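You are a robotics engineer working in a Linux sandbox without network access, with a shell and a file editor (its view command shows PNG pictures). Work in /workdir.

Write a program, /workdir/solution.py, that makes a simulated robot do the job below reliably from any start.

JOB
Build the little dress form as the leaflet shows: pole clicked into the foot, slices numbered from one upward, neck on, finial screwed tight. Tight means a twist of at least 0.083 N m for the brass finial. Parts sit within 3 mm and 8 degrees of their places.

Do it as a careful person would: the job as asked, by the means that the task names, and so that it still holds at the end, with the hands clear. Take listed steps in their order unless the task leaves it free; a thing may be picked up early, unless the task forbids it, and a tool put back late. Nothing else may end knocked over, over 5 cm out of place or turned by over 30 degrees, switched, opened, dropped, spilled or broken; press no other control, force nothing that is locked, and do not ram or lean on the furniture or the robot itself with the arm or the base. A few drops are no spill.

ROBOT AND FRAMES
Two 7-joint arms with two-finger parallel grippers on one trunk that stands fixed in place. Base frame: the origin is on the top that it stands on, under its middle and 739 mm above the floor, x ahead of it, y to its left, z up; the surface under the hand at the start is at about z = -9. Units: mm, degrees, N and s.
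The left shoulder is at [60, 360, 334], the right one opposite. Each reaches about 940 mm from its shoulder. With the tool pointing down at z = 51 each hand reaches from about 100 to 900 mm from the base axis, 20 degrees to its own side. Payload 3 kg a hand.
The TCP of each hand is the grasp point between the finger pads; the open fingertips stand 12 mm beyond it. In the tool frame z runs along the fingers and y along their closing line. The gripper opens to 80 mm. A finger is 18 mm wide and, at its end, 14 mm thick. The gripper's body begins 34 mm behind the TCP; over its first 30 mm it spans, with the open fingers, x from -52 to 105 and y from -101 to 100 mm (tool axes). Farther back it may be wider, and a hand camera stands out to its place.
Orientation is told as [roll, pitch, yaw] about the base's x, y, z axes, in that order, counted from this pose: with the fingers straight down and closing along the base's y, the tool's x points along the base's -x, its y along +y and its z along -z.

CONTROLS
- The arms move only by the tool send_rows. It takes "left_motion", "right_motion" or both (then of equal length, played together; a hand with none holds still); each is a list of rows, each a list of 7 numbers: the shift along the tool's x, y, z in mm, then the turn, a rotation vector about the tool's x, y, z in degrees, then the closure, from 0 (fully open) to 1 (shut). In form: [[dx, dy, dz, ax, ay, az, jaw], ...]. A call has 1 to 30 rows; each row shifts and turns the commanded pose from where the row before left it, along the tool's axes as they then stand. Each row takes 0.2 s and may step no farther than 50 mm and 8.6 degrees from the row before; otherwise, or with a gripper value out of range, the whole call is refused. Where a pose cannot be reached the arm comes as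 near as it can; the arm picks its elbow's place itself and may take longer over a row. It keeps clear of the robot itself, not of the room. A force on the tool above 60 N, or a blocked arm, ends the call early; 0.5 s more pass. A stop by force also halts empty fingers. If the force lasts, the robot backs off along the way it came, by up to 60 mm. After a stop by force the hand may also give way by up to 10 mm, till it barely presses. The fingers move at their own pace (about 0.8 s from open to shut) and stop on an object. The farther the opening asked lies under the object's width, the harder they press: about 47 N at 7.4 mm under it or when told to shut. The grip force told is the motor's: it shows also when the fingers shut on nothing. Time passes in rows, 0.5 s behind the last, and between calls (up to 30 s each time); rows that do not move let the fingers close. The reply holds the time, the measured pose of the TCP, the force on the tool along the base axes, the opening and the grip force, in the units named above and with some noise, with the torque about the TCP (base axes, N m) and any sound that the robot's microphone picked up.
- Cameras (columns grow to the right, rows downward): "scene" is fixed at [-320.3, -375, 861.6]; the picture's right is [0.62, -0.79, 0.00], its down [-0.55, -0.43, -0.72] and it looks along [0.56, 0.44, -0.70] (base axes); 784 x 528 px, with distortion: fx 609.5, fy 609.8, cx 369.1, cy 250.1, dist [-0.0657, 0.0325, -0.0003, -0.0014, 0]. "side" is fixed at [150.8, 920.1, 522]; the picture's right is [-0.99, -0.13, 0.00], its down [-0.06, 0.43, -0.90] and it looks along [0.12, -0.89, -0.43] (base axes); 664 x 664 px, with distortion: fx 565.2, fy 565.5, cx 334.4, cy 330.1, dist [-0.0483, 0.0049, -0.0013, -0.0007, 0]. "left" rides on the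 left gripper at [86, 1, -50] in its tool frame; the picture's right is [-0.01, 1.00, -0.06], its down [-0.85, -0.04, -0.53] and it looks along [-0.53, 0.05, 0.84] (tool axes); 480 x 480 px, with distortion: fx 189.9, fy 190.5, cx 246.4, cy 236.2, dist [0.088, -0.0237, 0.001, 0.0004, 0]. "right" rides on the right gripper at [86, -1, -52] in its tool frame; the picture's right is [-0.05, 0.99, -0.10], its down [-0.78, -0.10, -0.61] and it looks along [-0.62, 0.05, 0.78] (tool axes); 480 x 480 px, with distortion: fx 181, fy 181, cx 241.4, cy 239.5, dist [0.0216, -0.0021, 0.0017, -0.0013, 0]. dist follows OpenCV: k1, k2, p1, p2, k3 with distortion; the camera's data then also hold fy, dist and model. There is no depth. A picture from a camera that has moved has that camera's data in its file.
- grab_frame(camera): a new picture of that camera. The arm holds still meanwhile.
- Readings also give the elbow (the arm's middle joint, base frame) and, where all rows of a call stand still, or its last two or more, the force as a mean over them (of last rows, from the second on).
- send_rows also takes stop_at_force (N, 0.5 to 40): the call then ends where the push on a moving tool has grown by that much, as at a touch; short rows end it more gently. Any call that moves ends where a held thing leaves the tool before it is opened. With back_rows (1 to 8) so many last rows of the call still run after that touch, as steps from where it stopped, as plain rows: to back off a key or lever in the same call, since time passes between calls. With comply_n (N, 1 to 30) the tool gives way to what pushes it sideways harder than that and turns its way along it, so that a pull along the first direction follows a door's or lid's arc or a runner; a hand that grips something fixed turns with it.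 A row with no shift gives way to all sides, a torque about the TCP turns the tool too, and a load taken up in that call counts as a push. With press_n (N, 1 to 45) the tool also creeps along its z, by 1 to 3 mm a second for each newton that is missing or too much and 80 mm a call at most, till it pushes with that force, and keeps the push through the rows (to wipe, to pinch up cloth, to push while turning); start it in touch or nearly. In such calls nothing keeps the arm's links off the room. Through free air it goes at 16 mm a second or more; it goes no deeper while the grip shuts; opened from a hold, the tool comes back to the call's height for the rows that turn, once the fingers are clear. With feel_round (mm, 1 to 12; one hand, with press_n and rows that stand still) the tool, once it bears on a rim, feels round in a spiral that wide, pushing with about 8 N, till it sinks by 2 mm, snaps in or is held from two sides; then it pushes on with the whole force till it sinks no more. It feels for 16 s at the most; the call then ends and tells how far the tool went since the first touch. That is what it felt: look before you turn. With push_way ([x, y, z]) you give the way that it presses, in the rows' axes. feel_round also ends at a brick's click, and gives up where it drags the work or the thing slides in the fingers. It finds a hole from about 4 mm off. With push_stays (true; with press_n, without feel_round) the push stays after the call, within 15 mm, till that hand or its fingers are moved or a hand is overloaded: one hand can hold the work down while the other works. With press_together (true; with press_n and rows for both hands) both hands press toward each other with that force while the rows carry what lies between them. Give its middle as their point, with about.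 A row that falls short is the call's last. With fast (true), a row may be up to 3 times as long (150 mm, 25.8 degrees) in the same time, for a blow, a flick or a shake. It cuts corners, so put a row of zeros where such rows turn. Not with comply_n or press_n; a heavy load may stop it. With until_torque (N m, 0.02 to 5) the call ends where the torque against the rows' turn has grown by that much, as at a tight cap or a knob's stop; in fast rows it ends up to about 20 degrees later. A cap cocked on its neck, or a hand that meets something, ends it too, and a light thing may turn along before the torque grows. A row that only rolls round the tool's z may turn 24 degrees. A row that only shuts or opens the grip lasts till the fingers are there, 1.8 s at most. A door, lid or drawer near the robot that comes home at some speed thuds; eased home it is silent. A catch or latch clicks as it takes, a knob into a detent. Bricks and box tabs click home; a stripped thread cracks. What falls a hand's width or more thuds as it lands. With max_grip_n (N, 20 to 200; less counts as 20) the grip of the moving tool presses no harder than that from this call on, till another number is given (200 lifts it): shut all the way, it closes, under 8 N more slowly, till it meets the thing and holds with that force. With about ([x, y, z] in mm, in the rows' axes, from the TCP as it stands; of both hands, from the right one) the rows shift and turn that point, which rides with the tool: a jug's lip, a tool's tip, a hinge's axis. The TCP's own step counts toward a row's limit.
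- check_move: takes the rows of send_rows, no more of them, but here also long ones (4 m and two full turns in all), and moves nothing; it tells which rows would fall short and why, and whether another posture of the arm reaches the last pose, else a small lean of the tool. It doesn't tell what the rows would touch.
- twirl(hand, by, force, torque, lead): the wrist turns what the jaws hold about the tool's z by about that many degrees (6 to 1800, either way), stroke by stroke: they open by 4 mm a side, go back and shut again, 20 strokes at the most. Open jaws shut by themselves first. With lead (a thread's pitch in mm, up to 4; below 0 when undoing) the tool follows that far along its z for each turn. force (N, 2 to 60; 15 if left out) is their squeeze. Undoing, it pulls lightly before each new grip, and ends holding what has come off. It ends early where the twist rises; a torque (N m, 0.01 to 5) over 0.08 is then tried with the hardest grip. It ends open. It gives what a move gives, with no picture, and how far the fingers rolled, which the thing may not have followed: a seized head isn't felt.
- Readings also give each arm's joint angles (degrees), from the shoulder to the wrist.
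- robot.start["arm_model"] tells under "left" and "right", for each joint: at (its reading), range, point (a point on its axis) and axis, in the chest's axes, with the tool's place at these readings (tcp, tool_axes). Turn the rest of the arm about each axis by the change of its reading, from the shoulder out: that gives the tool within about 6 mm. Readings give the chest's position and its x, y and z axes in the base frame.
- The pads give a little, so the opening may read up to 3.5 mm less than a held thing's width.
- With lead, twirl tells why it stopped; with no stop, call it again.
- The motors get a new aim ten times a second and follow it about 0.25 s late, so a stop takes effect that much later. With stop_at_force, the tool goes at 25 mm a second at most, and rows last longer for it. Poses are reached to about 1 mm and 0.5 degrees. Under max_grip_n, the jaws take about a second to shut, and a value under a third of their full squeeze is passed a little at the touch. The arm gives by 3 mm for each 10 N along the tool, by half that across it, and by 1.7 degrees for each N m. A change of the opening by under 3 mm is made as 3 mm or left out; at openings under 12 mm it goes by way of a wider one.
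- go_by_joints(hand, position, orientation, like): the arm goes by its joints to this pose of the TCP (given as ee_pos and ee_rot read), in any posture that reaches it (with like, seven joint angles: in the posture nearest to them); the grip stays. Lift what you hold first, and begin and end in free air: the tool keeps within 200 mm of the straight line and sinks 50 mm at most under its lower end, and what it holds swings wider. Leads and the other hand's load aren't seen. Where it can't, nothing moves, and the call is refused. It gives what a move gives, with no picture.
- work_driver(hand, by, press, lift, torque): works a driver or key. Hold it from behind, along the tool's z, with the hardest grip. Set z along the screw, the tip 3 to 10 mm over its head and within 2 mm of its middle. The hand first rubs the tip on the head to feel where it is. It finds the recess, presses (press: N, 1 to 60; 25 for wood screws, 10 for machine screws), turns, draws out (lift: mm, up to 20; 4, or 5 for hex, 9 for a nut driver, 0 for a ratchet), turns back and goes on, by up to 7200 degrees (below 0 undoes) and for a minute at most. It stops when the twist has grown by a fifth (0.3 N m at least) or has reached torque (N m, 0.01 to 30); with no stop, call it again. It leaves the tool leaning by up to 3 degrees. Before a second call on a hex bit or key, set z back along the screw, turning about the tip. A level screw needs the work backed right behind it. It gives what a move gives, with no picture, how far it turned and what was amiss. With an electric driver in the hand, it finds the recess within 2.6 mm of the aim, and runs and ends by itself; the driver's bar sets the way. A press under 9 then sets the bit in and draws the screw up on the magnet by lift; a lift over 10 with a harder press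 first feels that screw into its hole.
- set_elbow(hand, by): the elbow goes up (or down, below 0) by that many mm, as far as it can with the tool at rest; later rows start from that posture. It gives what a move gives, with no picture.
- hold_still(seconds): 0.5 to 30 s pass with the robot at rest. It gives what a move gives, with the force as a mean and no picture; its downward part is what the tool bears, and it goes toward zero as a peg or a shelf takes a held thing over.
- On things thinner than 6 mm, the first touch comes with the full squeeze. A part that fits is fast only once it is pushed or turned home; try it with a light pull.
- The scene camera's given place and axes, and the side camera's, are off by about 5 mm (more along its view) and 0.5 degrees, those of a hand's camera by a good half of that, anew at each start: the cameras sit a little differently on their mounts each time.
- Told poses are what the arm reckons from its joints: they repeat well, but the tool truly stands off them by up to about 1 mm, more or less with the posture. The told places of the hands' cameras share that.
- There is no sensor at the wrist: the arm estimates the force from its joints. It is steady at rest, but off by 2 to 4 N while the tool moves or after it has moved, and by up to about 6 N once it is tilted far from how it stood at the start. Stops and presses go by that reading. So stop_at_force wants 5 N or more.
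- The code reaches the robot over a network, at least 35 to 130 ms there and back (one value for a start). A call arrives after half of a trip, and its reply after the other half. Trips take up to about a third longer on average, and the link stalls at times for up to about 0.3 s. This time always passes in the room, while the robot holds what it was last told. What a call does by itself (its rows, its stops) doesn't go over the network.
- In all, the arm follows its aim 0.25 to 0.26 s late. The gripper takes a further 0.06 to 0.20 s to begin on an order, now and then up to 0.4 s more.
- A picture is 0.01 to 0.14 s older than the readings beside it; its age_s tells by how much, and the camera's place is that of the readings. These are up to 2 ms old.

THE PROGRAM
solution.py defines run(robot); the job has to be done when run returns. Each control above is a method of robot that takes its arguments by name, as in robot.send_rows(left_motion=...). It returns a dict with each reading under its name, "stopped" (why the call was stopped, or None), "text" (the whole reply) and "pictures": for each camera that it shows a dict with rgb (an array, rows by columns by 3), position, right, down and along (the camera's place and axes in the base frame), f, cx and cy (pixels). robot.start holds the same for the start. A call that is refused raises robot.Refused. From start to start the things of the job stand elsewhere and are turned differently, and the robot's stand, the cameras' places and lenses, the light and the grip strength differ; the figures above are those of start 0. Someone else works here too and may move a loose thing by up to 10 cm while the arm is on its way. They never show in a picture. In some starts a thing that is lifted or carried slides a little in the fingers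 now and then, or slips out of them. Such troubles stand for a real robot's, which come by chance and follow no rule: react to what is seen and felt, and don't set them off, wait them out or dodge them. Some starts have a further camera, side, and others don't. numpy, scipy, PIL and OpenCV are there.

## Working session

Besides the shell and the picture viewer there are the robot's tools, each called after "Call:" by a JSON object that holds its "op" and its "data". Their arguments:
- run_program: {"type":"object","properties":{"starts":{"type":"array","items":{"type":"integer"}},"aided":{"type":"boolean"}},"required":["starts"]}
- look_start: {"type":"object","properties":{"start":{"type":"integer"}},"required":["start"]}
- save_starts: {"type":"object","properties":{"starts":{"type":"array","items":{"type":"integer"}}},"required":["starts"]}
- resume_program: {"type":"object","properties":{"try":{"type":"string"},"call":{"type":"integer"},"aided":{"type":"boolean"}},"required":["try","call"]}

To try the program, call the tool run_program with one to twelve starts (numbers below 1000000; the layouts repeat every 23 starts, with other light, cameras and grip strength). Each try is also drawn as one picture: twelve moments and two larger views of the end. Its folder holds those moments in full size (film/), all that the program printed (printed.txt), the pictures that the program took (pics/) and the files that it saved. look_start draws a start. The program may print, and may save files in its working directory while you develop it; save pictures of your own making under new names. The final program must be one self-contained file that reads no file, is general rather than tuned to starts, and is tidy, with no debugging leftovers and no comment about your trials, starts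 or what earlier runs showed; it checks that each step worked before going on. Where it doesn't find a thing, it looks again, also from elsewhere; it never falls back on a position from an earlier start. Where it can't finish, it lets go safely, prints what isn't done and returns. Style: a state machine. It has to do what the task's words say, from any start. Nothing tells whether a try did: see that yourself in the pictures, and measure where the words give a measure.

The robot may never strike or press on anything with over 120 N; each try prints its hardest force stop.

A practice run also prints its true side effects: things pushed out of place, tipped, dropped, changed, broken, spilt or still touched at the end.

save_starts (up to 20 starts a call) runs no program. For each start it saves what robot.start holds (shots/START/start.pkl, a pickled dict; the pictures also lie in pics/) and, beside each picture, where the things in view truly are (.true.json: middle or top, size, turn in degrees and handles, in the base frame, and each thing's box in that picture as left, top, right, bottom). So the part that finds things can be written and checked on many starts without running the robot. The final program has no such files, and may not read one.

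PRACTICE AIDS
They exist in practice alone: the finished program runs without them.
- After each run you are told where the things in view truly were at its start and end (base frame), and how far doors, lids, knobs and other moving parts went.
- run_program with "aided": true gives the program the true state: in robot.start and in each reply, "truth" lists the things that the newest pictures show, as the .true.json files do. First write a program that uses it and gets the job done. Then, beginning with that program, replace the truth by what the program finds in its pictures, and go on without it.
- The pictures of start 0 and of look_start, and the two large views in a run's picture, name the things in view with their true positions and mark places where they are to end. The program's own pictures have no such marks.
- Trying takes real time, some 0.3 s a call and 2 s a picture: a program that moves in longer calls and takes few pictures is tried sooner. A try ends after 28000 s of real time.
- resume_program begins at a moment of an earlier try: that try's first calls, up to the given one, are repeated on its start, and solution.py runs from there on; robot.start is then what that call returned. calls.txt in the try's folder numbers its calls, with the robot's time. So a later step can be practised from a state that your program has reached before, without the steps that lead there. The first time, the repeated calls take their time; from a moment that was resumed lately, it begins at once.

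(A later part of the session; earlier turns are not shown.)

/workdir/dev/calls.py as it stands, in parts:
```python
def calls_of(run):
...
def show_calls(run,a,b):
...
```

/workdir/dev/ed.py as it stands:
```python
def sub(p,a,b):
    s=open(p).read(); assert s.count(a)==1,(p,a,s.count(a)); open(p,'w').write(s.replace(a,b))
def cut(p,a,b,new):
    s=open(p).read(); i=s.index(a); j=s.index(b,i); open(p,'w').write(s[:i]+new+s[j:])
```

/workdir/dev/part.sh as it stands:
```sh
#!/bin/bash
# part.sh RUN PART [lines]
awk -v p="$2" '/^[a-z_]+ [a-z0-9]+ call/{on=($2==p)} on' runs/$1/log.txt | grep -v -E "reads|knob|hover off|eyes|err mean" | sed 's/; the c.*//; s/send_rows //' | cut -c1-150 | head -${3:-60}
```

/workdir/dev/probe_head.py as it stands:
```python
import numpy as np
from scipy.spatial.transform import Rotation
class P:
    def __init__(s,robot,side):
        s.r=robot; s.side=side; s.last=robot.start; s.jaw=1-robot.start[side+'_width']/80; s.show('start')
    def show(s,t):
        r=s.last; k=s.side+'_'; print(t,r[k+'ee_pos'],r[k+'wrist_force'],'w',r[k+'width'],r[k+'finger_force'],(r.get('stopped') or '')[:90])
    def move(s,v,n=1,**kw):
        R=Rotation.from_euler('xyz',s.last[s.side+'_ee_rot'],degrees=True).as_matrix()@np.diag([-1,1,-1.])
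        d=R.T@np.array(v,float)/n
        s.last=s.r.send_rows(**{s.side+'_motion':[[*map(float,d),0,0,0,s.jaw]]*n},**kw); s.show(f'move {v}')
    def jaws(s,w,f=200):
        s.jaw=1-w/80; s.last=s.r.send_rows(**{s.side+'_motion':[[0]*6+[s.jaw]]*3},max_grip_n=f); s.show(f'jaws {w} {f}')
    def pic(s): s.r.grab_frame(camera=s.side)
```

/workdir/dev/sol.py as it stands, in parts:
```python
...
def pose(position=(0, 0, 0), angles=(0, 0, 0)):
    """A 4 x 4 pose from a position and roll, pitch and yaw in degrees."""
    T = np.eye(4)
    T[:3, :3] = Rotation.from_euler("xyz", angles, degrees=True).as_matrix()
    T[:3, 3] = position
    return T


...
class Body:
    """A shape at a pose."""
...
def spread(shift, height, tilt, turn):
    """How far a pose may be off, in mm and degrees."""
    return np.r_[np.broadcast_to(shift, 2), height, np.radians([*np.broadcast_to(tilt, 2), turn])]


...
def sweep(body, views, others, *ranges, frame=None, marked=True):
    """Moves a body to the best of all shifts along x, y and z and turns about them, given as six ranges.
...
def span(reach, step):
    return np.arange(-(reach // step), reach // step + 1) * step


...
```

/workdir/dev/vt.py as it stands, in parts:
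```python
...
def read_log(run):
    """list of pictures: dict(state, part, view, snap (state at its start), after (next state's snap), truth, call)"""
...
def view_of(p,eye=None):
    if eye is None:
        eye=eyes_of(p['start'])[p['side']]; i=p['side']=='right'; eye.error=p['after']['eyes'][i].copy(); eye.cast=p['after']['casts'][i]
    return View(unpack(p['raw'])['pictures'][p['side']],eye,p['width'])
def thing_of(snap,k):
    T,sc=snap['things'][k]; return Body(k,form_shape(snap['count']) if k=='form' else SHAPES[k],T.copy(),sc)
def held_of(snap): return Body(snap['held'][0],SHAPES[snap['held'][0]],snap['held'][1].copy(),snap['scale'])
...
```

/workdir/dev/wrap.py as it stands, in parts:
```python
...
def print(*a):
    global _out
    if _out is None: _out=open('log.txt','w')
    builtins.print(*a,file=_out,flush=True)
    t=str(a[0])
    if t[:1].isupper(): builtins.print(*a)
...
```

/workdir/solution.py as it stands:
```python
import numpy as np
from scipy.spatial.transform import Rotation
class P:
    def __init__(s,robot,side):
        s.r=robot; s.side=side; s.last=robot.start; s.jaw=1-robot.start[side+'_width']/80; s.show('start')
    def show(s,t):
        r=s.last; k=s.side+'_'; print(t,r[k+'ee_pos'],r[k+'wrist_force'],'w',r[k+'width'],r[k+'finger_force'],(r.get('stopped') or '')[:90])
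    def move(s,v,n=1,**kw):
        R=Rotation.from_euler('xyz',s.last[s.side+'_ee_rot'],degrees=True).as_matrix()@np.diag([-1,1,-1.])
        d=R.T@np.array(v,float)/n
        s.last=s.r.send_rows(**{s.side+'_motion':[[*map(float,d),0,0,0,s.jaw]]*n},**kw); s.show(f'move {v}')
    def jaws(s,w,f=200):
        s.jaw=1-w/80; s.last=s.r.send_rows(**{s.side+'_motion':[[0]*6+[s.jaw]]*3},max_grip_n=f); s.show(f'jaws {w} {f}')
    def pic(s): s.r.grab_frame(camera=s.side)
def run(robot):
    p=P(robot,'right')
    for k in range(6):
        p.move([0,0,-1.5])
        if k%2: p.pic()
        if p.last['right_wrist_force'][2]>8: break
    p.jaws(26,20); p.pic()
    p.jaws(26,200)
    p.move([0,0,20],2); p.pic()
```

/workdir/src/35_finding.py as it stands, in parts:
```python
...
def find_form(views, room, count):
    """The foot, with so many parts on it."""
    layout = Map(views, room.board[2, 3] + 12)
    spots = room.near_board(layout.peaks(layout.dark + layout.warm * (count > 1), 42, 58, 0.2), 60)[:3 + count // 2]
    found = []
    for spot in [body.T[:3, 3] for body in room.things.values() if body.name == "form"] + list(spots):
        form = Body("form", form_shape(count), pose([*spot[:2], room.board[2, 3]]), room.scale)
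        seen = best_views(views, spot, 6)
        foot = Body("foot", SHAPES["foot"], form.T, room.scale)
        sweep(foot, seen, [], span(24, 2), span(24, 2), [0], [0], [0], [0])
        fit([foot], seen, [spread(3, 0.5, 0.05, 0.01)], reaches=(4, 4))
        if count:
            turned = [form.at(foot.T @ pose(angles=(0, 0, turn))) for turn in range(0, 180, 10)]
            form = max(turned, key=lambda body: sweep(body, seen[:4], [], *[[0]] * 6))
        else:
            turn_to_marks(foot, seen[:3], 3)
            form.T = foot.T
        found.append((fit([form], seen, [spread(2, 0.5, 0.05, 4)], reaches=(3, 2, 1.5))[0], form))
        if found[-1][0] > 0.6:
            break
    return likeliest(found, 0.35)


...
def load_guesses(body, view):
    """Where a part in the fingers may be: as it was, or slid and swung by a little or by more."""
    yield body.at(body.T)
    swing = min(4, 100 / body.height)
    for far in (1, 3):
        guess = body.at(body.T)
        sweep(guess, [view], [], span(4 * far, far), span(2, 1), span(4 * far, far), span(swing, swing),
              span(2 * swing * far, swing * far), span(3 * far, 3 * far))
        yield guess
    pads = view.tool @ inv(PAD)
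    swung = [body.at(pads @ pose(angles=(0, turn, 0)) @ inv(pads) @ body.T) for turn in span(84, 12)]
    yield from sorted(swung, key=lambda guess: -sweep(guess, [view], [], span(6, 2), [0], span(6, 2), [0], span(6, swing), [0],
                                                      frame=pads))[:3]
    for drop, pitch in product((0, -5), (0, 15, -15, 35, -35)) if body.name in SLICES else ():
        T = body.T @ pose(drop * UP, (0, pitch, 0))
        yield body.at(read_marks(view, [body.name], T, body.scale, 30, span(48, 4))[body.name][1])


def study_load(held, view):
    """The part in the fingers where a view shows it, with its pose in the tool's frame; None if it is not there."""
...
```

```bash
cd /workdir && cat dev/probe_head.py - > solution.py <<'E'
def run(robot):
    p=P(robot,'right')
    for k in range(6):
        p.move([0,0,-1.5])
        if k%2: p.pic()
        if p.last['right_wrist_force'][2]>8: break
    p.jaws(26,20); p.pic()
    p.jaws(26,200)
    p.move([0,0,20],2); p.pic()
E
```

```text
(no output)
```

Call:
{"op": "resume_program", "data": {"try": "043_start1018", "call": 206}}

```text
start 1018: the program ran to its end; ended at 316 s after 11 calls; force stops 0; side effects: none; picture: runs/047_start1018/film.png
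truly, at the start (base frame, mm): iron foot middle [285.0, -44.0, 24.0], turned 6.0 degrees; number one slice middle [168.0, -106.0, 4.0], turned 135.0 degrees; number two slice middle [183.0, 235.0, 3.0], turned 114.0 degrees; number three slice middle [180.0, -271.0, 4.0], turned -145.0 degrees; number four slice middle [441.0, 144.0, 4.0], turned 68.0 degrees; number five slice middle [426.0, 287.0, 4.0], turned -80.0 degrees; number six slice middle [328.0, 190.0, 4.0], turned -165.0 degrees; number seven slice middle [306.0, -177.0, 4.0], turned -150.0 degrees; number eight slice middle [392.0, -282.0, 4.0], turned -172.0 degrees; wooden neck middle [237.0, 116.0, 5.0], turned 178.0 degrees; flat pole middle [373.0, -117.0, 84.0], turned 82.0 degrees; brass finial middle [234.0, 314.0, 11.0], turned 73.0 degrees; leaflet middle [561.0, -38.0, 124.0], turned -98.0 degrees; blue work board middle [299.0, -3.0, 5.0], turned -98.0 degrees; orange t-shirt middle [338.0, 518.0, 21.0], its own corners (two of the hem, then the upper outer ends) [[346.0, 482.0, -2.0], [353.0, 509.0, -8.0], [430.0, 564.0, -8.0], [233.0, 504.0, -8.0]], the middle of its top edge [326.0, 564.0, -7.0], 21% lying open
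truly, at the end (base frame, mm): iron foot middle [285.0, -44.0, 24.0], turned 6.0 degrees; number one slice middle [285.0, -44.0, 58.0], turned -175.0 degrees; number two slice middle [285.0, -44.0, 73.0], turned 6.0 degrees; number three slice middle [285.0, -44.0, 88.0], turned -175.0 degrees; number four slice middle [285.0, -44.0, 103.0], turned 5.0 degrees; number five slice middle [285.0, -44.0, 118.0], turned -174.0 degrees; number six slice middle [285.0, -44.0, 133.0], turned -174.0 degrees; number seven slice middle [285.0, -44.0, 148.0], turned -173.0 degrees; number eight slice middle [394.0, -281.0, 4.0], turned -172.0 degrees; wooden neck middle [237.0, 116.0, 5.0], turned 178.0 degrees; flat pole middle [285.0, -44.0, 114.0], turned -174.0 degrees; brass finial middle [234.0, 314.0, 11.0], turned 73.0 degrees; leaflet middle [561.0, -38.0, 124.0], turned -98.0 degrees; blue work board middle [299.0, -3.0, 5.0], turned -98.0 degrees
start [420.4, -277.1, 18.7] [1.5, -2.7, -2.7] w 39.4 0.0 
move [0, 0, -1.5] [420.4, -277.1, 17.8] [2.1, -2.5, -0.2] w 39.7 0.4 
move [0, 0, -1.5] [420.9, -277.2, 17.6] [1.9, -2.4, 2.8] w 39.7 0.6 
move [0, 0, -1.5] [421.5, -277.3, 17.3] [0.9, -2.8, 7.6] w 39.7 1.3 
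move [0, 0, -1.5] [421.6, -277.3, 17.0] [-0.3, -2.9, 14.8] w 40.3 3.1 
jaws 26 20 [420.3, -278.7, 17.7] [-4.1, -4.7, 15.9] w 29.9 14.7 
jaws 26 200 [420.3, -278.7, 17.7] [-4.4, -4.9, 15.9] w 29.6 14.6 
move [0, 0, 20] [419.6, -277.2, 32.1] [-0.3, -2.8, -2.3] w 25.8 0.0
```

```bash
cd /workdir && for d in runs/03[5-9]_* runs/04[0-4]_*; do [ -f $d/log.txt ] && awk -v d=${d#runs/} '/^[a-z_]+ [a-z0-9]+ call/{on=($2=="pole")} on&&/   load/{l=l" "$3} on&&/   held/{sub(/tool.*/,""); print d,$0,l; l=""}' $d/log.txt; done | cut -c1-150
```

```text
035_start0    held right [  -3.69    0.39 -149.25] [0.  1.  5.4] w 10.1   0.59 0.79
035_start0    held right [ -0.45  -0.17 -11.86] [-0.8 -1.2 30.3] w 25.5   0.87
035_start0    held left [ -1.47   0.25 -12.91] [  0.3   0.9 105. ] w 27.6   0.91
035_start0    held left [  4.55   0.25 -12.24] [ -0.6 -35.3   0.7] w 53.5   0.92
035_start0    held right [ -0.71  -0.23 -11.88] [-0.6  0.3 -0.2] w 41.3   0.86
035_start0    held right [ -0.23  -0.04 -12.27] [ 0.5  0.1 -0. ] w 46.5   0.82
035_start0    held left [ -0.65   0.4  -12.59] [   0.2   -0.3 -179.5] w 27.6   0.81
035_start0    held left [ -0.6    0.64 -12.53] [  -0.6   -0.6 -179.9] w 52.1   0.86
035_start0    held right [ -1.14   0.32 -12.31] [   0.2   -0.2 -180. ] w 52.5   0.8
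035_start0    held left [ -0.17   0.32 -18.04] [ 0.4  0.3 19.6] w 51.4   0.93
035_start0    held right [-13.07   0.45 -12.83] [-0.1  0.4 -0.1] w 46.5   0.84
035_start3    held right [   2.85   -0.47 -150.04] [-0.2 -1.1  0.5] w 12.2   0.86
035_start3    held right [ -1.37   0.11 -11.84] [-0.1 -1.  14.8] w 27.0   0.8
035_start3    held left [ -2.33  -0.01 -11.98] [-0.8  1.1 -0.5] w 30.0   0.82
035_start3    held left [ -1.21   0.27 -12.72] [0.3 0.9 0.1] w 56.6   0.8
035_start3    held left [  7.83  -0.06 -13.47] [ -9.6 -43.4  14. ] w 45.2   0.89
035_start3    held left [  0.29   0.15 -12.74] [  0.1  -0.2 179.9] w 49.8   0.87
035_start3    held right [ -1.1    0.08 -11.94] [-0.  -1.3 14.5] w 26.6   0.83
035_start3    held right [ -0.62  -0.22 -11.93] [   0.3   -0.5 -165.3] w 29.6   0.83
035_start3    held right [  1.44  -0.17 -13.1 ] [   0.6    8.6 -179.7] w 55.9   0.76
035_start3    held left [  7.61  -0.47 -13.21] [ -2.1 -45.    0.6] w 56.2   0.96
035_start3    held left [ -0.74   0.2  -13.01] [  0.1  -0.3 179.9] w 51.7   0.93
035_start3    held left [ -1.     0.26 -13.18] [ -0.4   0.4 -29.9] w 68.4   0.84
035_start3    held right [ -0.58   0.22 -11.62] [   0.2   -0.2 -166.1] w 30.8   0.56 0.8
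035_start3    held right [ -0.61   0.14 -12.38] [-0.6  0.6 -0.2] w 56.2   0.77
035_start3    held right [ -0.28   0.14 -12.52] [ -0.4   0.  179.9] w 44.5   0.74 0.78
035_start3    held right [  0.29   0.24 -13.34] [   0.1   -0.1 -179.9] w 49.8   0.83
035_start6    held right [  -0.49    0.69 -142.13] [0.  0.5 0.6] w 11.2   0.87
035_start6    held right [  1.1    0.82 -14.21] [ -1.3   0.6 165.4] w 25.5   0.87
035_start6    held right [ -1.16   0.8  -12.65] [ -0.7   1.2 -59.1] w 27.8   0.78
035_start6    held right [  1.25   0.66 -14.06] [ -0.4   9.  180. ] w 52.8   0.83
035_start6    held right [ -1.99   0.66 -14.9 ] [  -1.    -9.8 -180. ] w 52.3   0.84
035_start6    held right [  3.4    0.46 -15.3 ] [   5.2   16.5 -160.5] w 44.7   0.91
035_start6    held right [  0.64   0.7  -13.72] [ -0.2  -0.2 179.8] w 46.3   0.95
035_start6    held left [  0.73  -0.28 -14.57] [  -0.8    0.4 -179.9] w 52.3   0.82
035_start6    held left [  0.3   -0.25 -14.04] [ 0.9 -0.4  0.2] w 52.8   0.76 0.75
035_start6    held left [ 12.91  -0.38 -14.09] [   0.     0.1 -179.9] w 49.1   0.88
035_start8    held right [  -0.27   -0.09 -140.12] [-0.1 -0.1  0.5] w 11.1   0.78
035_start8    held right [ -0.09   0.13 -12.27] [   0.2    1.  -179.9] w 24.4   0.85
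035_start8    held right [ -2.56   0.12 -11.6 ] [  -1.1   -1.2 -150.9] w 27.4   0.91
035_start8    held right [  2.64  -0.05 -13.61] [ -0.4 -17.8  -0.1] w 52.2   0.86
035_start8    held right [ -0.3   -0.04 -12.43] [-0.6  0.5 -0.4] w 51.4   0.76
035_start8    held right [ -0.59  -0.14 -13.35] [-0.4  0.3  0.4] w 40.3   0.75 0.75
035_start8    held right [  1.88   0.14 -13.71] [ 0.3 -8.4 -0.3] w 46.2   0.82
035_start8    held left [ -0.46   0.2  -13.88] [  0.3  -0.1 179.9] w 47.7   0.89
035_start8    held left [  0.11   0.11 -12.81] [   0.3   -0.2 -179.9] w 51.8   0.51 0.51 0.51 0.51 0.15 0.23 0.03 0.06 0.5 0.16 0.1 0.03 0.01
035_start8    held right [  1.61   0.77 -13.44] [ -0.3  17.1 179.9] w 46.6   0.76
037_start0    held right [  -0.09   -0.21 -141.33] [-0.1  0.1  0.5] w 11.2   0.83
037_start15    held right [  -0.06   -0.16 -145.69] [  0.2   0.2 179.4] w 11.5   0.86
037_start6    held right [  -0.9     0.3  -141.81] [-0.   0.3  0.3] w 11.2   0.87
037_start6    held left [   0.03    0.77 -141.34] [  -0.2    0.2 -179.6] w 11.2   0.56 0.56 0.43 0.49 0.34 0.29
037_start6    held left [   0.76    0.6  -141.12] [ -0.1   0.6 180. ] w 11.2   0.8
037_start8    held right [  -0.24   -0.02 -140.37] [-0.1  0.1  0.6] w 11.1   0.75 0.76
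037_start8    held left [126.07  -0.03 -50.92] [ 71.9  -0.1 -90.1] w 15.9   0.69 0.61 0.69
037_start8    held left [126.03  -0.07 -50.92] [ 71.8  -0.1 -90. ] w 15.9   0.81
038_start12    held right [   0.09   -0.24 -146.54] [-0.1  0.  -0.1] w 11.6   0.86
038_start12    held right [   1.05   -0.14 -146.4 ] [-0.1 -0.4  0.1] w 11.6   0.8
038_start13    held right [   0.49   -0.23 -151.03] [-0.2 -0.2 -0.4] w 12.0   0.88
038_start13    held right [   0.86   -0.01 -150.76] [-0.2 -0.4 -0.5] w 12.0   0.81
038_start14    held right [   0.45   -0.05 -144.69] [-0.1 -0.3 -0.1] w 11.4   0.88
038_start14    held right [   0.3    -0.02 -144.72] [-0.1 -0.3  0.3] w 11.4   0.81
038_start17    held right [  -0.61   -0.1  -142.3 ] [0.  0.  0.5] w 11.3   0.82
038_start17    held right [   0.07   -0.37 -142.03] [-0.1 -0.4  0. ] w 11.3   0.83
038_start18    held right [  -0.11    0.49 -148.4 ] [ 0.  -0.1  0.1] w 11.8   0.89
038_start18    held right [  -0.87    0.58 -148.31] [ 0.  -0.1  0.3] w 11.8   0.89
038_start20    held right [  -0.33    0.58 -142.16] [-0.  -0.4 -0.1] w 11.4   0.83
038_start20    held right [  -0.19    0.61 -142.25] [-0.  -0.3  0.2] w 11.4   0.88
039_start0    held right [   0.9    -0.1  -141.35] [-0.  -0.3  0.5] w 11.2   0.82
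039_start0    held left [  -0.97   -0.42 -141.07] [  0.3  -0.4 179.6] w 11.2   0.68 0.69 0.68
039_start0    held left [  -1.38   -0.47 -140.96] [  0.3  -0.4 179.4] w 11.2   0.8
039_start15    held right [  -0.2     0.21 -146.42] [-0.1  0.3  0.5] w 11.5   0.85
039_start15    held left [   2.3    -0.12 -146.09] [  0.1   0.5 179.3] w 11.5   0.67 0.66 0.67 0.68
039_start15    held left [  -0.7     0.2  -146.02] [  0.1  -0.4 179.7] w 11.5   0.73 0.73
039_start6    held right [  -0.76    0.58 -141.97] [0.  0.2 0.3] w 11.2   0.86
039_start6    held left [  -0.24    0.55 -141.83] [  -0.3   -0.6 -179.6] w 11.2   0.53 0.5 0.51 0.29 0.53 0.29
039_start6    held left [   1.46    0.32 -140.83] [  -0.1    0.8 -179.9] w 11.2   0.81
039_start8    held right [  -0.29   -0.12 -140.36] [-0.1  0.1  0.6] w 11.1   0.77
039_start8    held left [126.08   0.4  -49.78] [-72.2   0.1  90.2] w 15.9   0.71 0.71 0.7
039_start8    held left [126.52   0.01 -47.82] [-73.    0.1  90. ] w 15.9   0.78
040_start1    held right [  -0.99   -0.79 -149.52] [  0.3   0.  179.8] w 11.8   0.89
040_start1    held right [  -2.07   -0.85 -149.23] [  0.3  -0.1 179.8] w 11.8   0.87
040_start16    held right [   0.17    0.21 -141.47] [-0. -0. -0.] w 11.3   0.82
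040_start16    held right [   0.29    0.19 -141.49] [-0.  -0.1 -0.3] w 11.3   0.85
040_start2    held right [  -0.05   -0.43 -141.01] [-0.2  0.   0.7] w 11.2   0.83
040_start2    held right [   0.32   -0.41 -140.77] [-0.1 -0.3  0.1] w 11.2   0.8
040_start21    held right [   1.29    0.73 -149.76] [ -0.2   0.5 179.8] w 12.0   0.87
040_start21    held right [   0.91    0.39 -149.89] [  -0.     0.2 -180. ] w 12.0   0.82
040_start22    held right [   0.62   -0.44 -143.13] [-0.3 -0.8 -1.1] w 11.5   0.84
040_start22    held right [  -0.06   -0.58 -142.99] [-0.3 -0.7 -1.4] w 11.5   0.85
040_start3    held right [   1.63   -0.59 -149.46] [-0.2 -0.6  0.3] w 12.2   0.84
040_start3    held right [   1.6    -0.52 -149.49] [-0.2 -0.6  0.1] w 12.2   0.82
042_start50    held right [  -0.73    0.5  -140.95] [-0.1  0.6  0.5] w 11.1   0.78
042_start50    held right [   0.62    0.58 -140.09] [-0.  -0.5  0.2] w 11.1   0.87
042_start55    held right [   0.28    0.07 -142.38] [-0.1 -0.   0. ] w 11.2   0.82
042_start55    held right [   0.47    0.11 -142.09] [-0.1 -0.3  0.2] w 11.2   0.8
044_start1013    held right [   0.43   -0.43 -149.47] [-0.2 -0.3 -0.2] w 11.9   0.89
044_start1013    held right [  -1.78   -0.12 -149.34] [-0.1  0.3 -0.1] w 11.9   0.81
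044_start1014    held right [  -1.3    -0.53 -140.02] [  0.2   0.  179.8] w 11.0   0.81
044_start1014    held right [   0.05   -0.31 -140.22] [  0.1   0.4 179.8] w 11.0   0.84
044_start1015    held right [  -0.33    0.15 -150.18] [-0.  -0.1  0. ] w 12.0   0.83
044_start1015    held right [  -0.47    0.49 -150.32] [0.1 0.1 0.1] w 12.0   0.62 0.62 0.62 0.62 0.48 0.42
044_start1016    held right [  -0.28    0.72 -140.96] [-0.   0.2  0.4] w 11.2   0.77
044_start1016    held right [   0.07    0.68 -140.57] [-0.  -0.3 -0.1] w 11.2   0.81
044_start1018    held right [   0.51   -0.02 -141.26] [-0.1 -0.6 -0. ] w 11.3   0.86
044_start1018    held right [  -0.33    0.08 -141.08] [-0.1 -0.4 -0.1] w 11.3   0.87
044_start1021    held right [ -10.91   -0.77 -148.42] [-0.2  5.7  3.9] w 10.1   0.48 0.53 0.44 0.26 0.34 0.6
044_start1021    held right [  -0.81   -0.44 -155.62] [-0.5  0.2  4.4] w 10.1   0.46 0.58 0.53 0.59 0.49 0.66
044_start1021    held right [  -0.81   -0.44 -155.62] [-0.5  0.2  4.4] w 3.6  
044_start1021    held right [ 47.13  -0.01 -25.82] [ 71.7  -3.4 -88.8] w 15.8   0.88
044_start1021    held right [ 44.32  -0.24 -22.35] [ 74.6  -5.  -88.7] w 15.8   0.24 0.83
044_start1021    held right [ 43.55  -0.41 -21.87] [ 74.9  -5.8 -88.6] w 15.8   0.71 0.72
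044_start1021    held right [ 44.12  -0.44 -22.18] [ 74.9  -6.  -88.5] w 15.8   0.81
044_start1021    held right [ 44.66  -0.41 -22.15] [ 75.1  -5.7 -88.7] w 15.8   0.81
044_start1021    held right [ 44.66  -0.41 -22.15] [ 75.1  -5.7 -88.7] w 15.8  
044_start1023    held right [   0.73    0.41 -150.5 ] [  0.    0.  179.6] w 12.0   0.9
044_start1023    held right [   1.15    0.78 -150.19] [  -0.1    0.5 -179.9] w 12.0   0.85
```

```bash
cd /workdir && cat dev/probe_head.py - > solution.py <<'E'
def run(robot):
    p=P(robot,'right'); p.jaw=1.0
    for k in range(8):
        p.move([0,0,4])
    p.move([0,0,30],2); p.pic()
E
./py <<'E'
C=calls_of('035_start0')
i=[i for i in range(1,len(C)) if not isinstance(C[i][2],str) and C[i][2].get('right_width')==10.1][0]
show_calls('035_start0',i-3,i+14)
E
```

```text
31 fetch send_r r (2, [-0.6, 0.1, 29.9, -0.1, 0.1, 0.5], 0.7)  [359.5, -116.2, 175.4] [-0.2, 0.2, 79.2] F [0.4, -1.0, 1.0] Tz 0.14 w 23.8   t 61.5
32 fetch send_r r (7, [-0.1, -0.0, 32.0, -0.0, 0.0, -0.0], 0.7) {'stop_at_force': 7} [360.1, -115.6, 143.1] [-0.2, 0.2, 79.2] F [0.4, -0.5, 1.0] Tz -0.07 w 23.8   t 63.5
33 fetch send_r r (3, [0.0, 0.0, 0.0, 0.0, 0.0, 0.0], 1.0) {'max_grip_n': 200} [360.0, -115.6, 143.1] [-0.2, 0.2, 79.2] F [0.1, -0.5, 1.3] Tz -0.03 w 11.2   t 65.1
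34 fetch send_r r (4, [0.1, 0.0, -32.0, 0.0, 0.0, -0.0], 1.0)  [359.1, -115.9, 174.4] [-0.2, 0.2, 79.2] F [-0.4, -1.0, -1.1] Tz -0.01 w 10.1   t 66.4
35 fetch send_r r (2, [0.0, -0.0, -30.0, 0.0, 0.0, -0.0], 1.0)  [359.3, -115.7, 205.4] [-0.2, 0.2, 79.2] F [-1.2, -0.2, -1.4] Tz -0.14 w 10.1   t 67.4
36 fetch pic {'camera': 'right'}
37 fetch go_by_ r   [328.4, -69.2, 278.1] [-0.2, 0.2, 79.2] F [0.5, -0.5, -0.2] Tz -0.05 w 10.1   t 69.3
38 fetch send_r r (3, [0.0, 0.0, 0.0, 0.0, 0.0, 0.0], 0.8) {'max_grip_n': 200} [328.5, -69.2, 278.0] [-0.2, 0.2, 79.2] F [0.5, -0.6, 0.7] Tz -0.06 w 16.1  thud, thud t 70.7
39 fetch send_r r (3, [0.0, 0.0, 0.0, 0.0, 0.0, 0.0], 0.5) {'max_grip_n': 200} [328.5, -69.2, 277.9] [-0.2, 0.2, 79.2] F [0.5, -0.5, 0.8] Tz -0.05 w 40.2   t 72.6
40 fetch go_by_ r   [440.2, 288.2, 70.9] [0.1, -0.2, -29.3] F [0.6, -0.3, 1.0] Tz 0.02 w 40.2   t 76.3
41 fetch pic {'camera': 'right'}
42 fetch send_r r (2, [-0.4, 0.4, 29.8, -0.1, 0.1, 0.1], 0.5)  [440.4, 288.9, 42.6] [0.2, 0.1, -29.2] F [-0.4, 0.5, 0.7] Tz -0.01 w 40.2   t 77.4
43 fetch send_r r (7, [-0.1, -0.1, 32.0, -0.0, 0.0, 0.0], 0.5) {'stop_at_force': 7} [440.5, 288.4, 10.2] [0.1, 0.3, -29.2] F [-1.5, 0.4, 1.2] Tz 0.0 w 40.2 stopped in row 7 (right hand):  t 79.7
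44 fetch send_r r (3, [0.0, 0.0, 0.0, 0.0, 0.0, 0.0], 0.81) {'max_grip_n': 200} [440.4, 288.3, 10.3] [0.1, 0.3, -29.2] F [-1.6, -0.4, 0.8] Tz -0.09 w 25.5   t 81.1
45 fetch send_r r (4, [0.1, 0.4, -31.7, -0.0, -0.2, 0.1], 0.81)  [440.8, 288.6, 41.5] [0.1, 0.3, -29.2] F [-0.4, -0.2, -1.9] Tz -0.03 w 25.5   t 82.5
46 fetch send_r r (2, [-0.0, 0.0, -30.0, 0.0, -0.0, -0.0], 0.81)  [440.8, 288.5, 71.7] [0.1, -0.2, -29.2] F [-0.1, 0.3, -1.8] Tz 0.03 w 25.5   t 83.4
47 fetch pic {'camera': 'right'}
48 fetch go_by_ r   [382.3, 170.6, 169.3] [0.1, 0.1, -29.5] F [-0.1, 0.4, 0.1] Tz -0.09 w 25.5   t 85.5
```

Call:
{"op": "resume_program", "data": {"try": "044_start1021", "call": 33}}

```text
start 1021: the program ran to its end; ended at 83 s after 10 calls; force stops 0; side effects: form pole is still touched; picture: runs/048_start1021/film.png
truly, at the start (base frame, mm): iron foot middle [382.0, -170.0, 26.0], turned -93.0 degrees; number one slice middle [446.0, 27.0, 6.0], turned 91.0 degrees; number two slice middle [265.0, -166.0, 6.0], turned 117.0 degrees; number three slice middle [229.0, 67.0, 6.0], turned 104.0 degrees; number four slice middle [383.0, 218.0, 1.0], turned -24.0 degrees; number five slice middle [381.0, -287.0, 6.0], turned -14.0 degrees; number six slice middle [369.0, -36.0, 6.0], turned -115.0 degrees; number seven slice middle [406.0, -413.0, 6.0], turned -3.0 degrees; number eight slice middle [559.0, -432.0, 5.0], turned 19.0 degrees; wooden neck middle [453.0, 104.0, 7.0], turned 129.0 degrees; flat pole middle [476.0, -249.0, 86.0], turned -86.0 degrees; brass finial middle [281.0, 173.0, 11.0], turned -40.0 degrees; leaflet middle [636.0, -98.0, 126.0], turned -84.0 degrees; blue work board middle [375.0, -156.0, 8.0], turned -84.0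 degrees; orange t-shirt middle [289.0, 371.0, 24.0], its own corners (two of the hem, then the upper outer ends) [[306.0, 339.0, 0.0], [306.0, 366.0, -6.0], [367.0, 438.0, -6.0], [191.0, 333.0, -6.0]], the middle of its top edge [266.0, 413.0, -5.0], 21% lying open
truly, at the end (base frame, mm): iron foot middle [382.0, -170.0, 26.0], turned -93.0 degrees; number one slice middle [446.0, 27.0, 6.0], turned 91.0 degrees; number two slice middle [265.0, -166.0, 6.0], turned 117.0 degrees; number three slice middle [229.0, 67.0, 6.0], turned 104.0 degrees; number four slice middle [383.0, 218.0, 1.0], turned -24.0 degrees; number five slice middle [381.0, -287.0, 6.0], turned -14.0 degrees; number six slice middle [369.0, -36.0, 6.0], turned -115.0 degrees; number seven slice middle [406.0, -413.0, 6.0], turned -3.0 degrees; number eight slice middle [559.0, -432.0, 5.0], turned 19.0 degrees; wooden neck middle [453.0, 104.0, 7.0], turned 129.0 degrees; flat pole middle [475.0, -249.0, 140.0], turned -87.0 degrees; brass finial middle [281.0, 173.0, 11.0], turned -40.0 degrees; blue work board middle [375.0, -156.0, 8.0], turned -84.0 degrees; leaflet middle [636.0, -98.0, 126.0], turned -84.0 degrees
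start [475.6, -251.1, 146.5] [-1.9, -0.3, 1.0] w 11.2 67.6 
move [0, 0, 4] [475.6, -251.2, 149.7] [-1.5, -1.6, 0.1] w 11.2 68.2 
move [0, 0, 4] [475.6, -251.0, 154.1] [-1.2, -1.5, -0.1] w 11.2 0.1 
move [0, 0, 4] [475.4, -250.8, 157.8] [-0.3, -1.9, -0.5] w 10.4 68.2 
move [0, 0, 4] [475.6, -250.1, 162.4] [-0.9, -0.7, -0.2] w 10.4 68.2 
move [0, 0, 4] [475.4, -250.3, 166.5] [-0.6, 0.7, 0.5] w 10.4 68.0 
move [0, 0, 4] [475.3, -250.4, 170.2] [-0.1, -0.2, -0.5] w 10.4 67.9 
move [0, 0, 4] [475.4, -250.2, 173.7] [-1.5, -0.2, -2.2] w 10.4 68.1 
move [0, 0, 4] [474.9, -250.5, 178.1] [-2.2, -1.3, -1.5] w 10.4 68.1 
move [0, 0, 30] [474.6, -250.3, 207.7] [-1.7, -0.6, -0.2] w 10.4 67.8
```

```bash
cd /workdir && for d in runs/03[0-8]_* runs/04[14]_*; do [ -f $d/log.txt ] && awk -v d=${d#runs/} '/^[a-z_]+ [a-z0-9]+ call/{st=$1" "$2} /   held/{h=$0; sub(/tool.*/,"",h)} /   !.*left the tool/{print d,st,$2,h}' $d/log.txt; done | cut -c1-150; dev/part.sh 044_start1013 8 70; dev/part.sh 044_start1013 4 30;  dev/part.sh 044_start1023 neck 30; dev/part.sh 044_start1014 3 14; dev/part.sh 044_start1018 3 14
```

```text
030_start4 fetch 8 215    held right [ -0.32  -0.01 -12.54] [-0.2  0.6  0.2] w 52.2 
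030_start4 fetch 8 226    held right [ -0.74   0.25 -14.27] [0.  0.2 0.1] w 37.7 
030_start4 fetch 8 237    held right [  2.85   0.01 -15.64] [ -0.1 -17.9  -0.1] w 38.2 
030_start4 fetch 8 248    held right [  2.94  -0.27 -16.15] [  0.1  18.  179.7] w 35.5 
030_start4 fetch 8 259    held right [  0.02   0.3  -14.07] [  -0.1   -0.1 -180. ] w 35.5 
030_start4 fetch 8 270    held right [ -0.14  -0.15 -14.39] [-0.1  0.1  0.1] w 35.3 
030_start4 fetch 8 281    held right [ -0.45  -0.02 -13.89] [-0.1 -0.1 19.8] w 35.8 
030_start4 fetch 8 292    held right [  0.42  -0.23 -15.14] [   0.     0.  -179.9] w 35.9 
030_start5 line_up 4 134    held left [  0.21   0.07 -12.79] [   0.2   -0.4 -170.3] w 43.2 
031_start4  371 
032_start4 line_up 2 111    held right [  0.33   0.29 -14.32] [0.2 0.6 0.1] w 51.6 
032_start4 fetch finial 347    held right [ -0.64   0.2  -12.63] [-0.4  1.9  0.1] w 27.6 
032_start7 fetch pole 35 
032_start9 line_up 8 183    held right [-4.26  0.45 -7.5 ] [ 0.1  1.2 -0.7] w 44.9 
032_start9 set_down 8 220    held right [ 12.43  23.62 -23.86] [-28.   10.7  85. ] w 33.1 
037_start8 fetch 5 415    held right [  0.96  -0.36 -13.73] [  0.4   9.1 179.8] w 46.2 
037_start8 fetch 5 454    held left [10.6  -0.18 -9.14] [-179.9  -18.5  180. ] w 37.0 
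037_start8 fetch 5 493    held left [10.65  0.54 -9.09] [-179.9   18.2    0.1] w 34.8 
037_start8 fetch 5 528    held left [ 9.63  1.1  -9.08] [ 179.8  -18.3 -179.8] w 35.1 
037_start8 fetch 5 590    held left [ 9.96  2.55 -9.22] [ 176.6  -18.1 -169.3] w 37.0 
038_start14 fetch 8 207    held left [ 12.48 -23.56 -24.24] [-28.  -10.8  95.7] w 34.3 
044_start1013 fetch 8 201    held right [ -0.07   0.16 -13.52] [ -0.3  -0.  179.9] w 55.3 
044_start1013 fetch 8 212    held right [ 13.17  24.66 -25.21] [ 27.6 -10.8 -95.6] w 26.2 
044_start1013 set_down 8 228    held right [  8.66 -24.49 -26.24] [-18.4 -11.6  92.8] w 35.3 
044_start1018 line_up 8 249    held left [-17.97   0.22  -7.81] [  -0.1   -0.8 -179.7] w 44.4 
fetch 8 call 193 pic 42 t 291.5
   recognise 8 0.91
   ! 201 ['stopped in row 2 (right hand): the held thing left the tool
   held right [ 13.17  24.66 -25.21] [ 27.6 -10.8 -95.6] w 26.2 tool [ 500.8 -364.1   86.9] [13.9 26.3  9.2]
FETCH: slice 8 did not come up
recover 8 call 201 pic 43 t 304.5
   recognise 8 0.94
fetch 8 call 205 pic 44 t 309.0
   recognise 8 0.81
   ! 210 ['stopped in row 7 (right hand): the force on the tool changed by as much as was asked; the ']
   ! 212 ['stopped in row 4 (right hand): the held thing left the tool
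   held right [  9.03  24.43 -26.79] [-18.4  11.3  86.4] w 26.2 tool [ 500.3 -301.6   59.4] [  13.1   17.5 -175. ]
FETCH: slice 8 did not come up
recover 8 call 212 pic 45 t 321.6
   recognise 8 0.8
fetch 8 call 216 pic 46 t 326.3
   recognise 8 0.81
   load 1 0.81 [  8.66 -24.49 -26.24]
   held right [  8.66 -24.49 -26.24] [-18.4 -11.6  92.8] w 35.3 tool [ 474.4 -363.3   87.9] [-12.4  17.5 159.8]
line_up 8 call 225 pic 48 t 338.1
   held right [  8.66 -24.49 -26.24] [-18.4 -11.6  92.8] w 35.3 tool [ 474.4 -363.3   87.9] [-12.4  17.5 159.8]
set_down 8 call 225 pic 48 t 338.1
   !refused 226 go_by_joints it found no way there; nothing moved
   !refused 227 go_by_joints it found no way there; nothing moved
   ! 228 go_by_joints ['heard: thud', 'stopped (right hand): the held thing left the tool
SET_DOWN: the right arm was stopped on its way: stopped (right hand): the held thing left the tool
recover 8 call 228 pic 48 t 348.8
survey 8 call 231 pic 48 t 353.5
   slice 8 [0.81 0.77 0.85]
   guess neck [206.11 213.44  13.09] [0.35, 0.39]
   guess finial [207.07 212.9   18.86] [0.82, 0.6]
   guess neck [422.55 210.69  12.96] [0.93, 0.69]
fetch 8 call 254 pic 58 t 391.7
   recognise 8 0.65
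   load 1 0.73 [-2.81  0.06 -7.98]
   load 2 0.73 [-2.81  0.06 -7.98]
   held right [-2.81  0.06 -7.98] [-0.1  0.1 -0.2] w 47.9 tool [ 519.5 -411.    75. ] [  0.1   0.  -44.9]
line_up 8 call 264 pic 60 t 424.8
   load 1 0.8 [-2.64  0.03 -8.04]
   form 0.54 tip 0.87 [-0.26  0.41  0.04]
   held right [-2.64  0.03 -8.04] [-0.1 -0.1 -0.1] w 47.9 tool [324.  -89.  237.5] [ 0.2  0.1 18.8]
lower 8 call 267 pic 61 t 429.5
   lowered 33.5 [0. 0.] off [0.24 0.3 ]
inspect 8 call 269 pic 61 t 433.6
   mounted 8 0.8 [ 0.17 -0.17  1.1 ]
fetch 4 call 102 pic 26 t 170.2
   recognise 4 0.91
   load 1 0.28 [  6.2    7.87 -17.06]
   load 2 0.81 [ 10.29   1.92 -17.55]
   held right [ 10.29   1.92 -17.55] [ 7.4 15.3 21.6] w 45.1 tool [486.5 194.8  81.2] [-1.7 -9.9 -7.4]
line_up 4 call 111 pic 28 t 182.1
   load 1 0.84 [ 10.79   1.82 -17.87]
   form 0.74 tip 0.68 [-0.41  0.27  0.08]
   held right [ 10.79   1.82 -17.87] [ 7.2 15.4 21.4] w 45.1 tool [307.  -90.2 243.8] [ -1.4 -16.9  -1.2]
lower 4 call 114 pic 29 t 187.1
   ! 116 ['stopped in row 7 (right hand): the force on the tool changed by as much as was asked; the ']
   lowered 10.9 [0. 0.] off [-0.02  0.48]
   ! 121 ['stopped in row 3 (right hand): the force on the tool changed by as much as was asked; the ']
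   lowered 11.7 [0. 0.] off [-0.12 -0.32]
   ! 128 ['stopped in row 3 (right hand): the force on the tool changed by as much as was asked; the ']
   lowered 9.2 [0.8 0. ] off [1.57 0.29]
   ! 133 ['stopped in row 3 (right hand): the force on the tool changed by as much as was asked; the ']
   lowered 10.5 [0.25 0.76] off [0.25 0.72]
   lowered 39.2 [-0.65  0.47] off [-0.34  0.35]
inspect 4 call 136 pic 29 t 209.9
   mounted 4 0.91 [ 0.   -0.3  -0.54]
fetch neck call 216 pic 48 t 341.5
   recognise neck 0.98
   load 1 0.88 [ -0.46   0.69 -13.08]
   held right [ -0.46   0.69 -13.08] [  0.   -1.3 165.5] w 29.7 tool [454.6 176.3  74.1] [ -0.2  -0.1 -53.5]
line_up neck call 225 pic 50 t 356.8
   load 1 0.9 [ -0.28   0.53 -13.22]
   form 0.65 tip 0.79 [-0.15 -0.03  0.04]
   held right [ -0.28   0.53 -13.22] [  0.4  -1.3 165.3] w 29.7 tool [343.8 -45.8 237.8] [ 0.3 -1.2 23.6]
lower neck call 228 pic 51 t 361.0
   ! 230 ['stopped in row 8 (right hand): the force on the tool changed by as much as was asked; the ']
   lowered 12.1 [0. 0.] off [-0.06  0.69]
   ! 233 ['stopped in row 3 (right hand): the force on the tool changed by as much as was asked; the ']
   lowered 11.8 [0. 0.] off [ 0.34 -0.67]
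   ! 236 ['stopped in row 4 (right hand): the force on the tool changed by as much as was asked; the ']
   lowered 12.2 [0.8 0. ] off [0.54 0.59]
   ! 241 ['stopped in row 4 (right hand): the force on the tool changed by as much as was asked; the ']
   lowered 12.8 [0.25 0.76] off [0.44 0.43]
   lowered 27.7 [-0.65  0.47] off [-0.79  0.24]
inspect neck call 244 pic 51 t 377.0
   mounted neck 0.9 [ 0.09  0.19 -0.28]
fetch 3 call 108 pic 32 t 215.0
   recognise 3 0.95
FETCH: the fingers missed slice 3
recover 3 call 115 pic 33 t 228.1
   recognise 3 0.04
survey 3 call 119 pic 34 t 232.3
   slice 5 [0.94 0.94 0.99]
   slice 5 [0.83 0.5  0.47]
   slice 7 [0.93 0.89 0.95]
   slice 8 [0.9  0.66 0.61]
   slice 3 [0.82 0.82 0.78]
   slice 4 [0.89 0.9  0.86]
   slice 2 [0.71 0.56 0.57]
   slice 6 [0.8  0.88 0.81]
fetch 3 call 95 pic 22 t 160.2
   recognise 3 0.05
FETCH: slice 3 is not where it was
recover 3 call 99 pic 23 t 166.9
   recognise 3 0.08
survey 3 call 103 pic 24 t 171.5
   slice 1 [0.9  0.63 0.38]
   slice 7 [0.96 0.94 1.  ]
   slice 3 [0.95 0.9  0.88]
   slice 5 [0.93 0.96 1.  ]
   slice 6 [0.91 0.95 0.97]
   slice 8 [0.9  0.51 0.85]
   slice 4 [0.85 0.92 0.96]
   slice 6 [0.9  0.55 0.9 ]
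```

```bash
cd /workdir && python3 - <<'E'
exec(open('dev/ed.py').read())
sub('src/35_finding.py', '''    yield body.at(body.T)
    swing = min(4, 100 / body.height)
    for far in (1, 3):
        guess = body.at(body.T)
        sweep(guess, [view], [], span(4 * far, far), span(2, 1), span(4 * far, far), span(swing, swing),
              span(2 * swing * far, swing * far), span(3 * far, 3 * far))
        yield guess
    pads = view.tool @ inv(PAD)
''', '''    yield body.at(body.T)
    pads, swing = view.tool @ inv(PAD), min(4, 100 / body.height)
    if body.name == "pole":
        for slides in ([0], np.arange(-36, 9, 1.5)):
            yield max((body.at(body.T @ pose(slide * UP)) for slide in slides),
                      key=lambda guess: sweep(guess, [view], [], span(1, 1), [0], [0], [0], span(8, swing), [0], frame=pads))
    else:
        for far in (1, 3):
            guess = body.at(body.T)
            sweep(guess, [view], [], span(4 * far, far), span(2, 1), span(4 * far, far), span(swing, swing),
                  span(2 * swing * far, swing * far), span(3 * far, 3 * far))
            yield guess
''')
sub('src/35_finding.py', '''    found = []
    for body in load_guesses(held.at(view.tool @ held.T), view):
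        fit([body], [view], [spread(2, 2, 3, 3)], reaches=(3.4,) * 4 if len(found) < 3 else (8, 6, 5, 3.4, 3.4))
        found.append((fit([body], [view], [spread(1, 1, 1, 2)], reaches=(3, 2, 2, 1.5, 1.5))[0], body))
''', '''    found = []
    turn = 0.05 if held.name == "pole" else 1  # the pole lies flat on the pads
    for body in load_guesses(held.at(view.tool @ held.T), view):
        fit([body], [view], [spread(2, 2, 3, 3 * turn)], reaches=(3.4,) * 4 if len(found) < 3 else (8, 6, 5, 3.4, 3.4))
        found.append((fit([body], [view], [spread(1, 1, 1, 2 * turn)], reaches=(3, 2, 2, 1.5, 1.5))[0], body))
''')
E
./py <<'E'
sol.DEBUG=True
import glob
P=read_log('044_start1021')
def planned(P,i):
    p=P[i]; b=thing_of(p['snap'],'pole'); return b
h=Body('pole',SHAPES['pole'],DOWN@pose((0,0,-142.3)),P[11]['snap']['scale'])
for i in (11,12):
    t=time.time(); h=study_load(h,view_of(P[i])); print(hs(h),time.time()-t)
h=Body('pole',SHAPES['pole'],DOWN@pose((47.1,0,-25.8),(72,0,-90)),P[37]['snap']['scale'])
for i in (37,38,39,40):
    h=study_load(h,view_of(P[i])); print(hs(h))
sol.DEBUG=False
for d in sorted(glob.glob('runs/03[789]_*')+glob.glob('runs/04[024]_*')):
    for p in read_log(d[5:]):
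        if p['part']=='pole' and p['state']=='line_up' and '1021' not in d:
            h=study_load(held_of(p['snap']),view_of(p)); print(d[5:],hs(h),(hs(h)-hs(held_of(p['after']))))
E
```

```text
   load 1 0.48 [  -1.36   -0.71 -142.55]
   load 2 0.47 [   1.94   -0.74 -142.84]
   load 3 0.8 [  -5.52   -1.13 -164.14]
[  -5.5   -1.1 -164.1   -0.4    2.1    0. ] 0.18308568000793457
   load 1 0.76 [  -4.57   -0.82 -165.42]
[  -4.6   -0.8 -165.4   -0.3    2.5    0. ] 0.03149008750915527
   load 1 0.87 [ 46.3    0.17 -25.45]
[ 46.3   0.2 -25.5  71.8  -0.  -90. ]
   load 1 0.27 [ 46.44  -0.2  -25.57]
   load 2 0.83 [ 46.58   0.04 -23.1 ]
[ 46.6   0.  -23.1  74.6  -0.  -90.1]
   load 1 0.7 [ 46.49  -0.08 -22.94]
   load 2 0.7 [ 46.49  -0.08 -22.94]
   load 3 0.71 [ 38.47  -0.   -21.04]
[ 38.5  -0.  -21.   74.8  -0.1 -90.1]
   load 1 0.82 [ 38.89  -0.06 -21.12]
[ 38.9  -0.1 -21.1  74.9  -0.1 -90.2]
037_start6 [   0.9    0.6 -141.1   -0.1    0.7 -179.6] [   0.1    0.     0.     0.     0.1 -359.6]
037_start8 [126.   -0.1 -50.9  71.8  -0.1 -90. ] [0. 0. 0. 0. 0. 0.]
038_start12 [   1.1   -0.2 -146.3   -0.1   -0.5   -0.1] [ 0.  -0.1  0.1  0.  -0.1 -0.2]
038_start13 [   0.9   -0.  -150.7   -0.2   -0.4   -0.4] [0.  0.  0.1 0.  0.  0.1]
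038_start14 [   0.3   -0.1 -144.8   -0.1   -0.3   -0.1] [ 0.  -0.1 -0.1  0.   0.  -0.4]
038_start17 [   0.1   -0.3 -142.    -0.    -0.4    0.5] [0.  0.1 0.  0.1 0.  0.5]
038_start18 [  -0.9    0.5 -148.3    0.    -0.     0.1] [ 0.  -0.1  0.   0.   0.1 -0.2]
038_start20 [  -0.2    0.6 -142.2   -0.    -0.3   -0. ] [ 0.   0.   0.1  0.   0.  -0.2]
039_start0 [  -1.4   -0.4 -141.     0.3   -0.4  179.6] [0.  0.1 0.  0.  0.  0.2]
039_start15 [  -0.4    0.1 -146.1    0.1   -0.4  179.3] [ 0.3 -0.1 -0.1  0.   0.  -0.4]
039_start6 [   1.5    0.3 -140.8   -0.1    0.8 -179.6] [0.  0.  0.  0.  0.  0.3]
039_start8 [126.5   0.  -47.8 -73.    0.2  90. ] [0.  0.  0.  0.  0.1 0. ]
040_start1 [  -2.    -0.9 -149.2    0.3   -0.1  179.8] [0.1 0.  0.  0.  0.  0. ]
040_start16 [   0.3    0.2 -141.5    0.    -0.1   -0. ] [0.  0.  0.  0.  0.  0.3]
040_start2 [   0.3   -0.3 -140.8   -0.1   -0.3    0.6] [0.  0.1 0.  0.  0.  0.5]
040_start21 [   1.     0.3 -149.9   -0.     0.2  179.8] [  0.1  -0.1   0.    0.    0.  359.8]
040_start22 [   0.2   -0.6 -143.1   -0.3   -0.7   -1.2] [ 0.3  0.  -0.1  0.   0.   0.2]
040_start3 [   1.6   -0.5 -149.5   -0.2   -0.5    0.3] [0.  0.  0.  0.  0.1 0.2]
042_start50 [   0.7    0.6 -140.1   -0.    -0.5    0.5] [0.1 0.  0.  0.  0.  0.3]
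042_start55 [   0.4    0.1 -142.1   -0.1   -0.3    0.1] [-0.1  0.   0.   0.   0.  -0.1]
044_start1013 [  -1.8   -0.1 -149.3   -0.1    0.3   -0.2] [ 0.   0.   0.   0.   0.  -0.1]
044_start1014 [   0.1   -0.3 -140.2    0.1    0.4  179.8] [0. 0. 0. 0. 0. 0.]
044_start1015 [  -0.5    0.5 -150.3    0.1    0.1    0. ] [ 0.   0.   0.   0.   0.  -0.1]
044_start1016 [   0.1    0.8 -140.6    0.    -0.2    0.4] [0.  0.1 0.  0.  0.1 0.5]
044_start1018 [  -0.3    0.1 -141.1   -0.1   -0.4   -0. ] [0.  0.  0.  0.  0.  0.1]
044_start1023 [   1.2    0.7 -150.2   -0.1    0.5  179.7] [  0.1  -0.1   0.    0.    0.  359.6]
```

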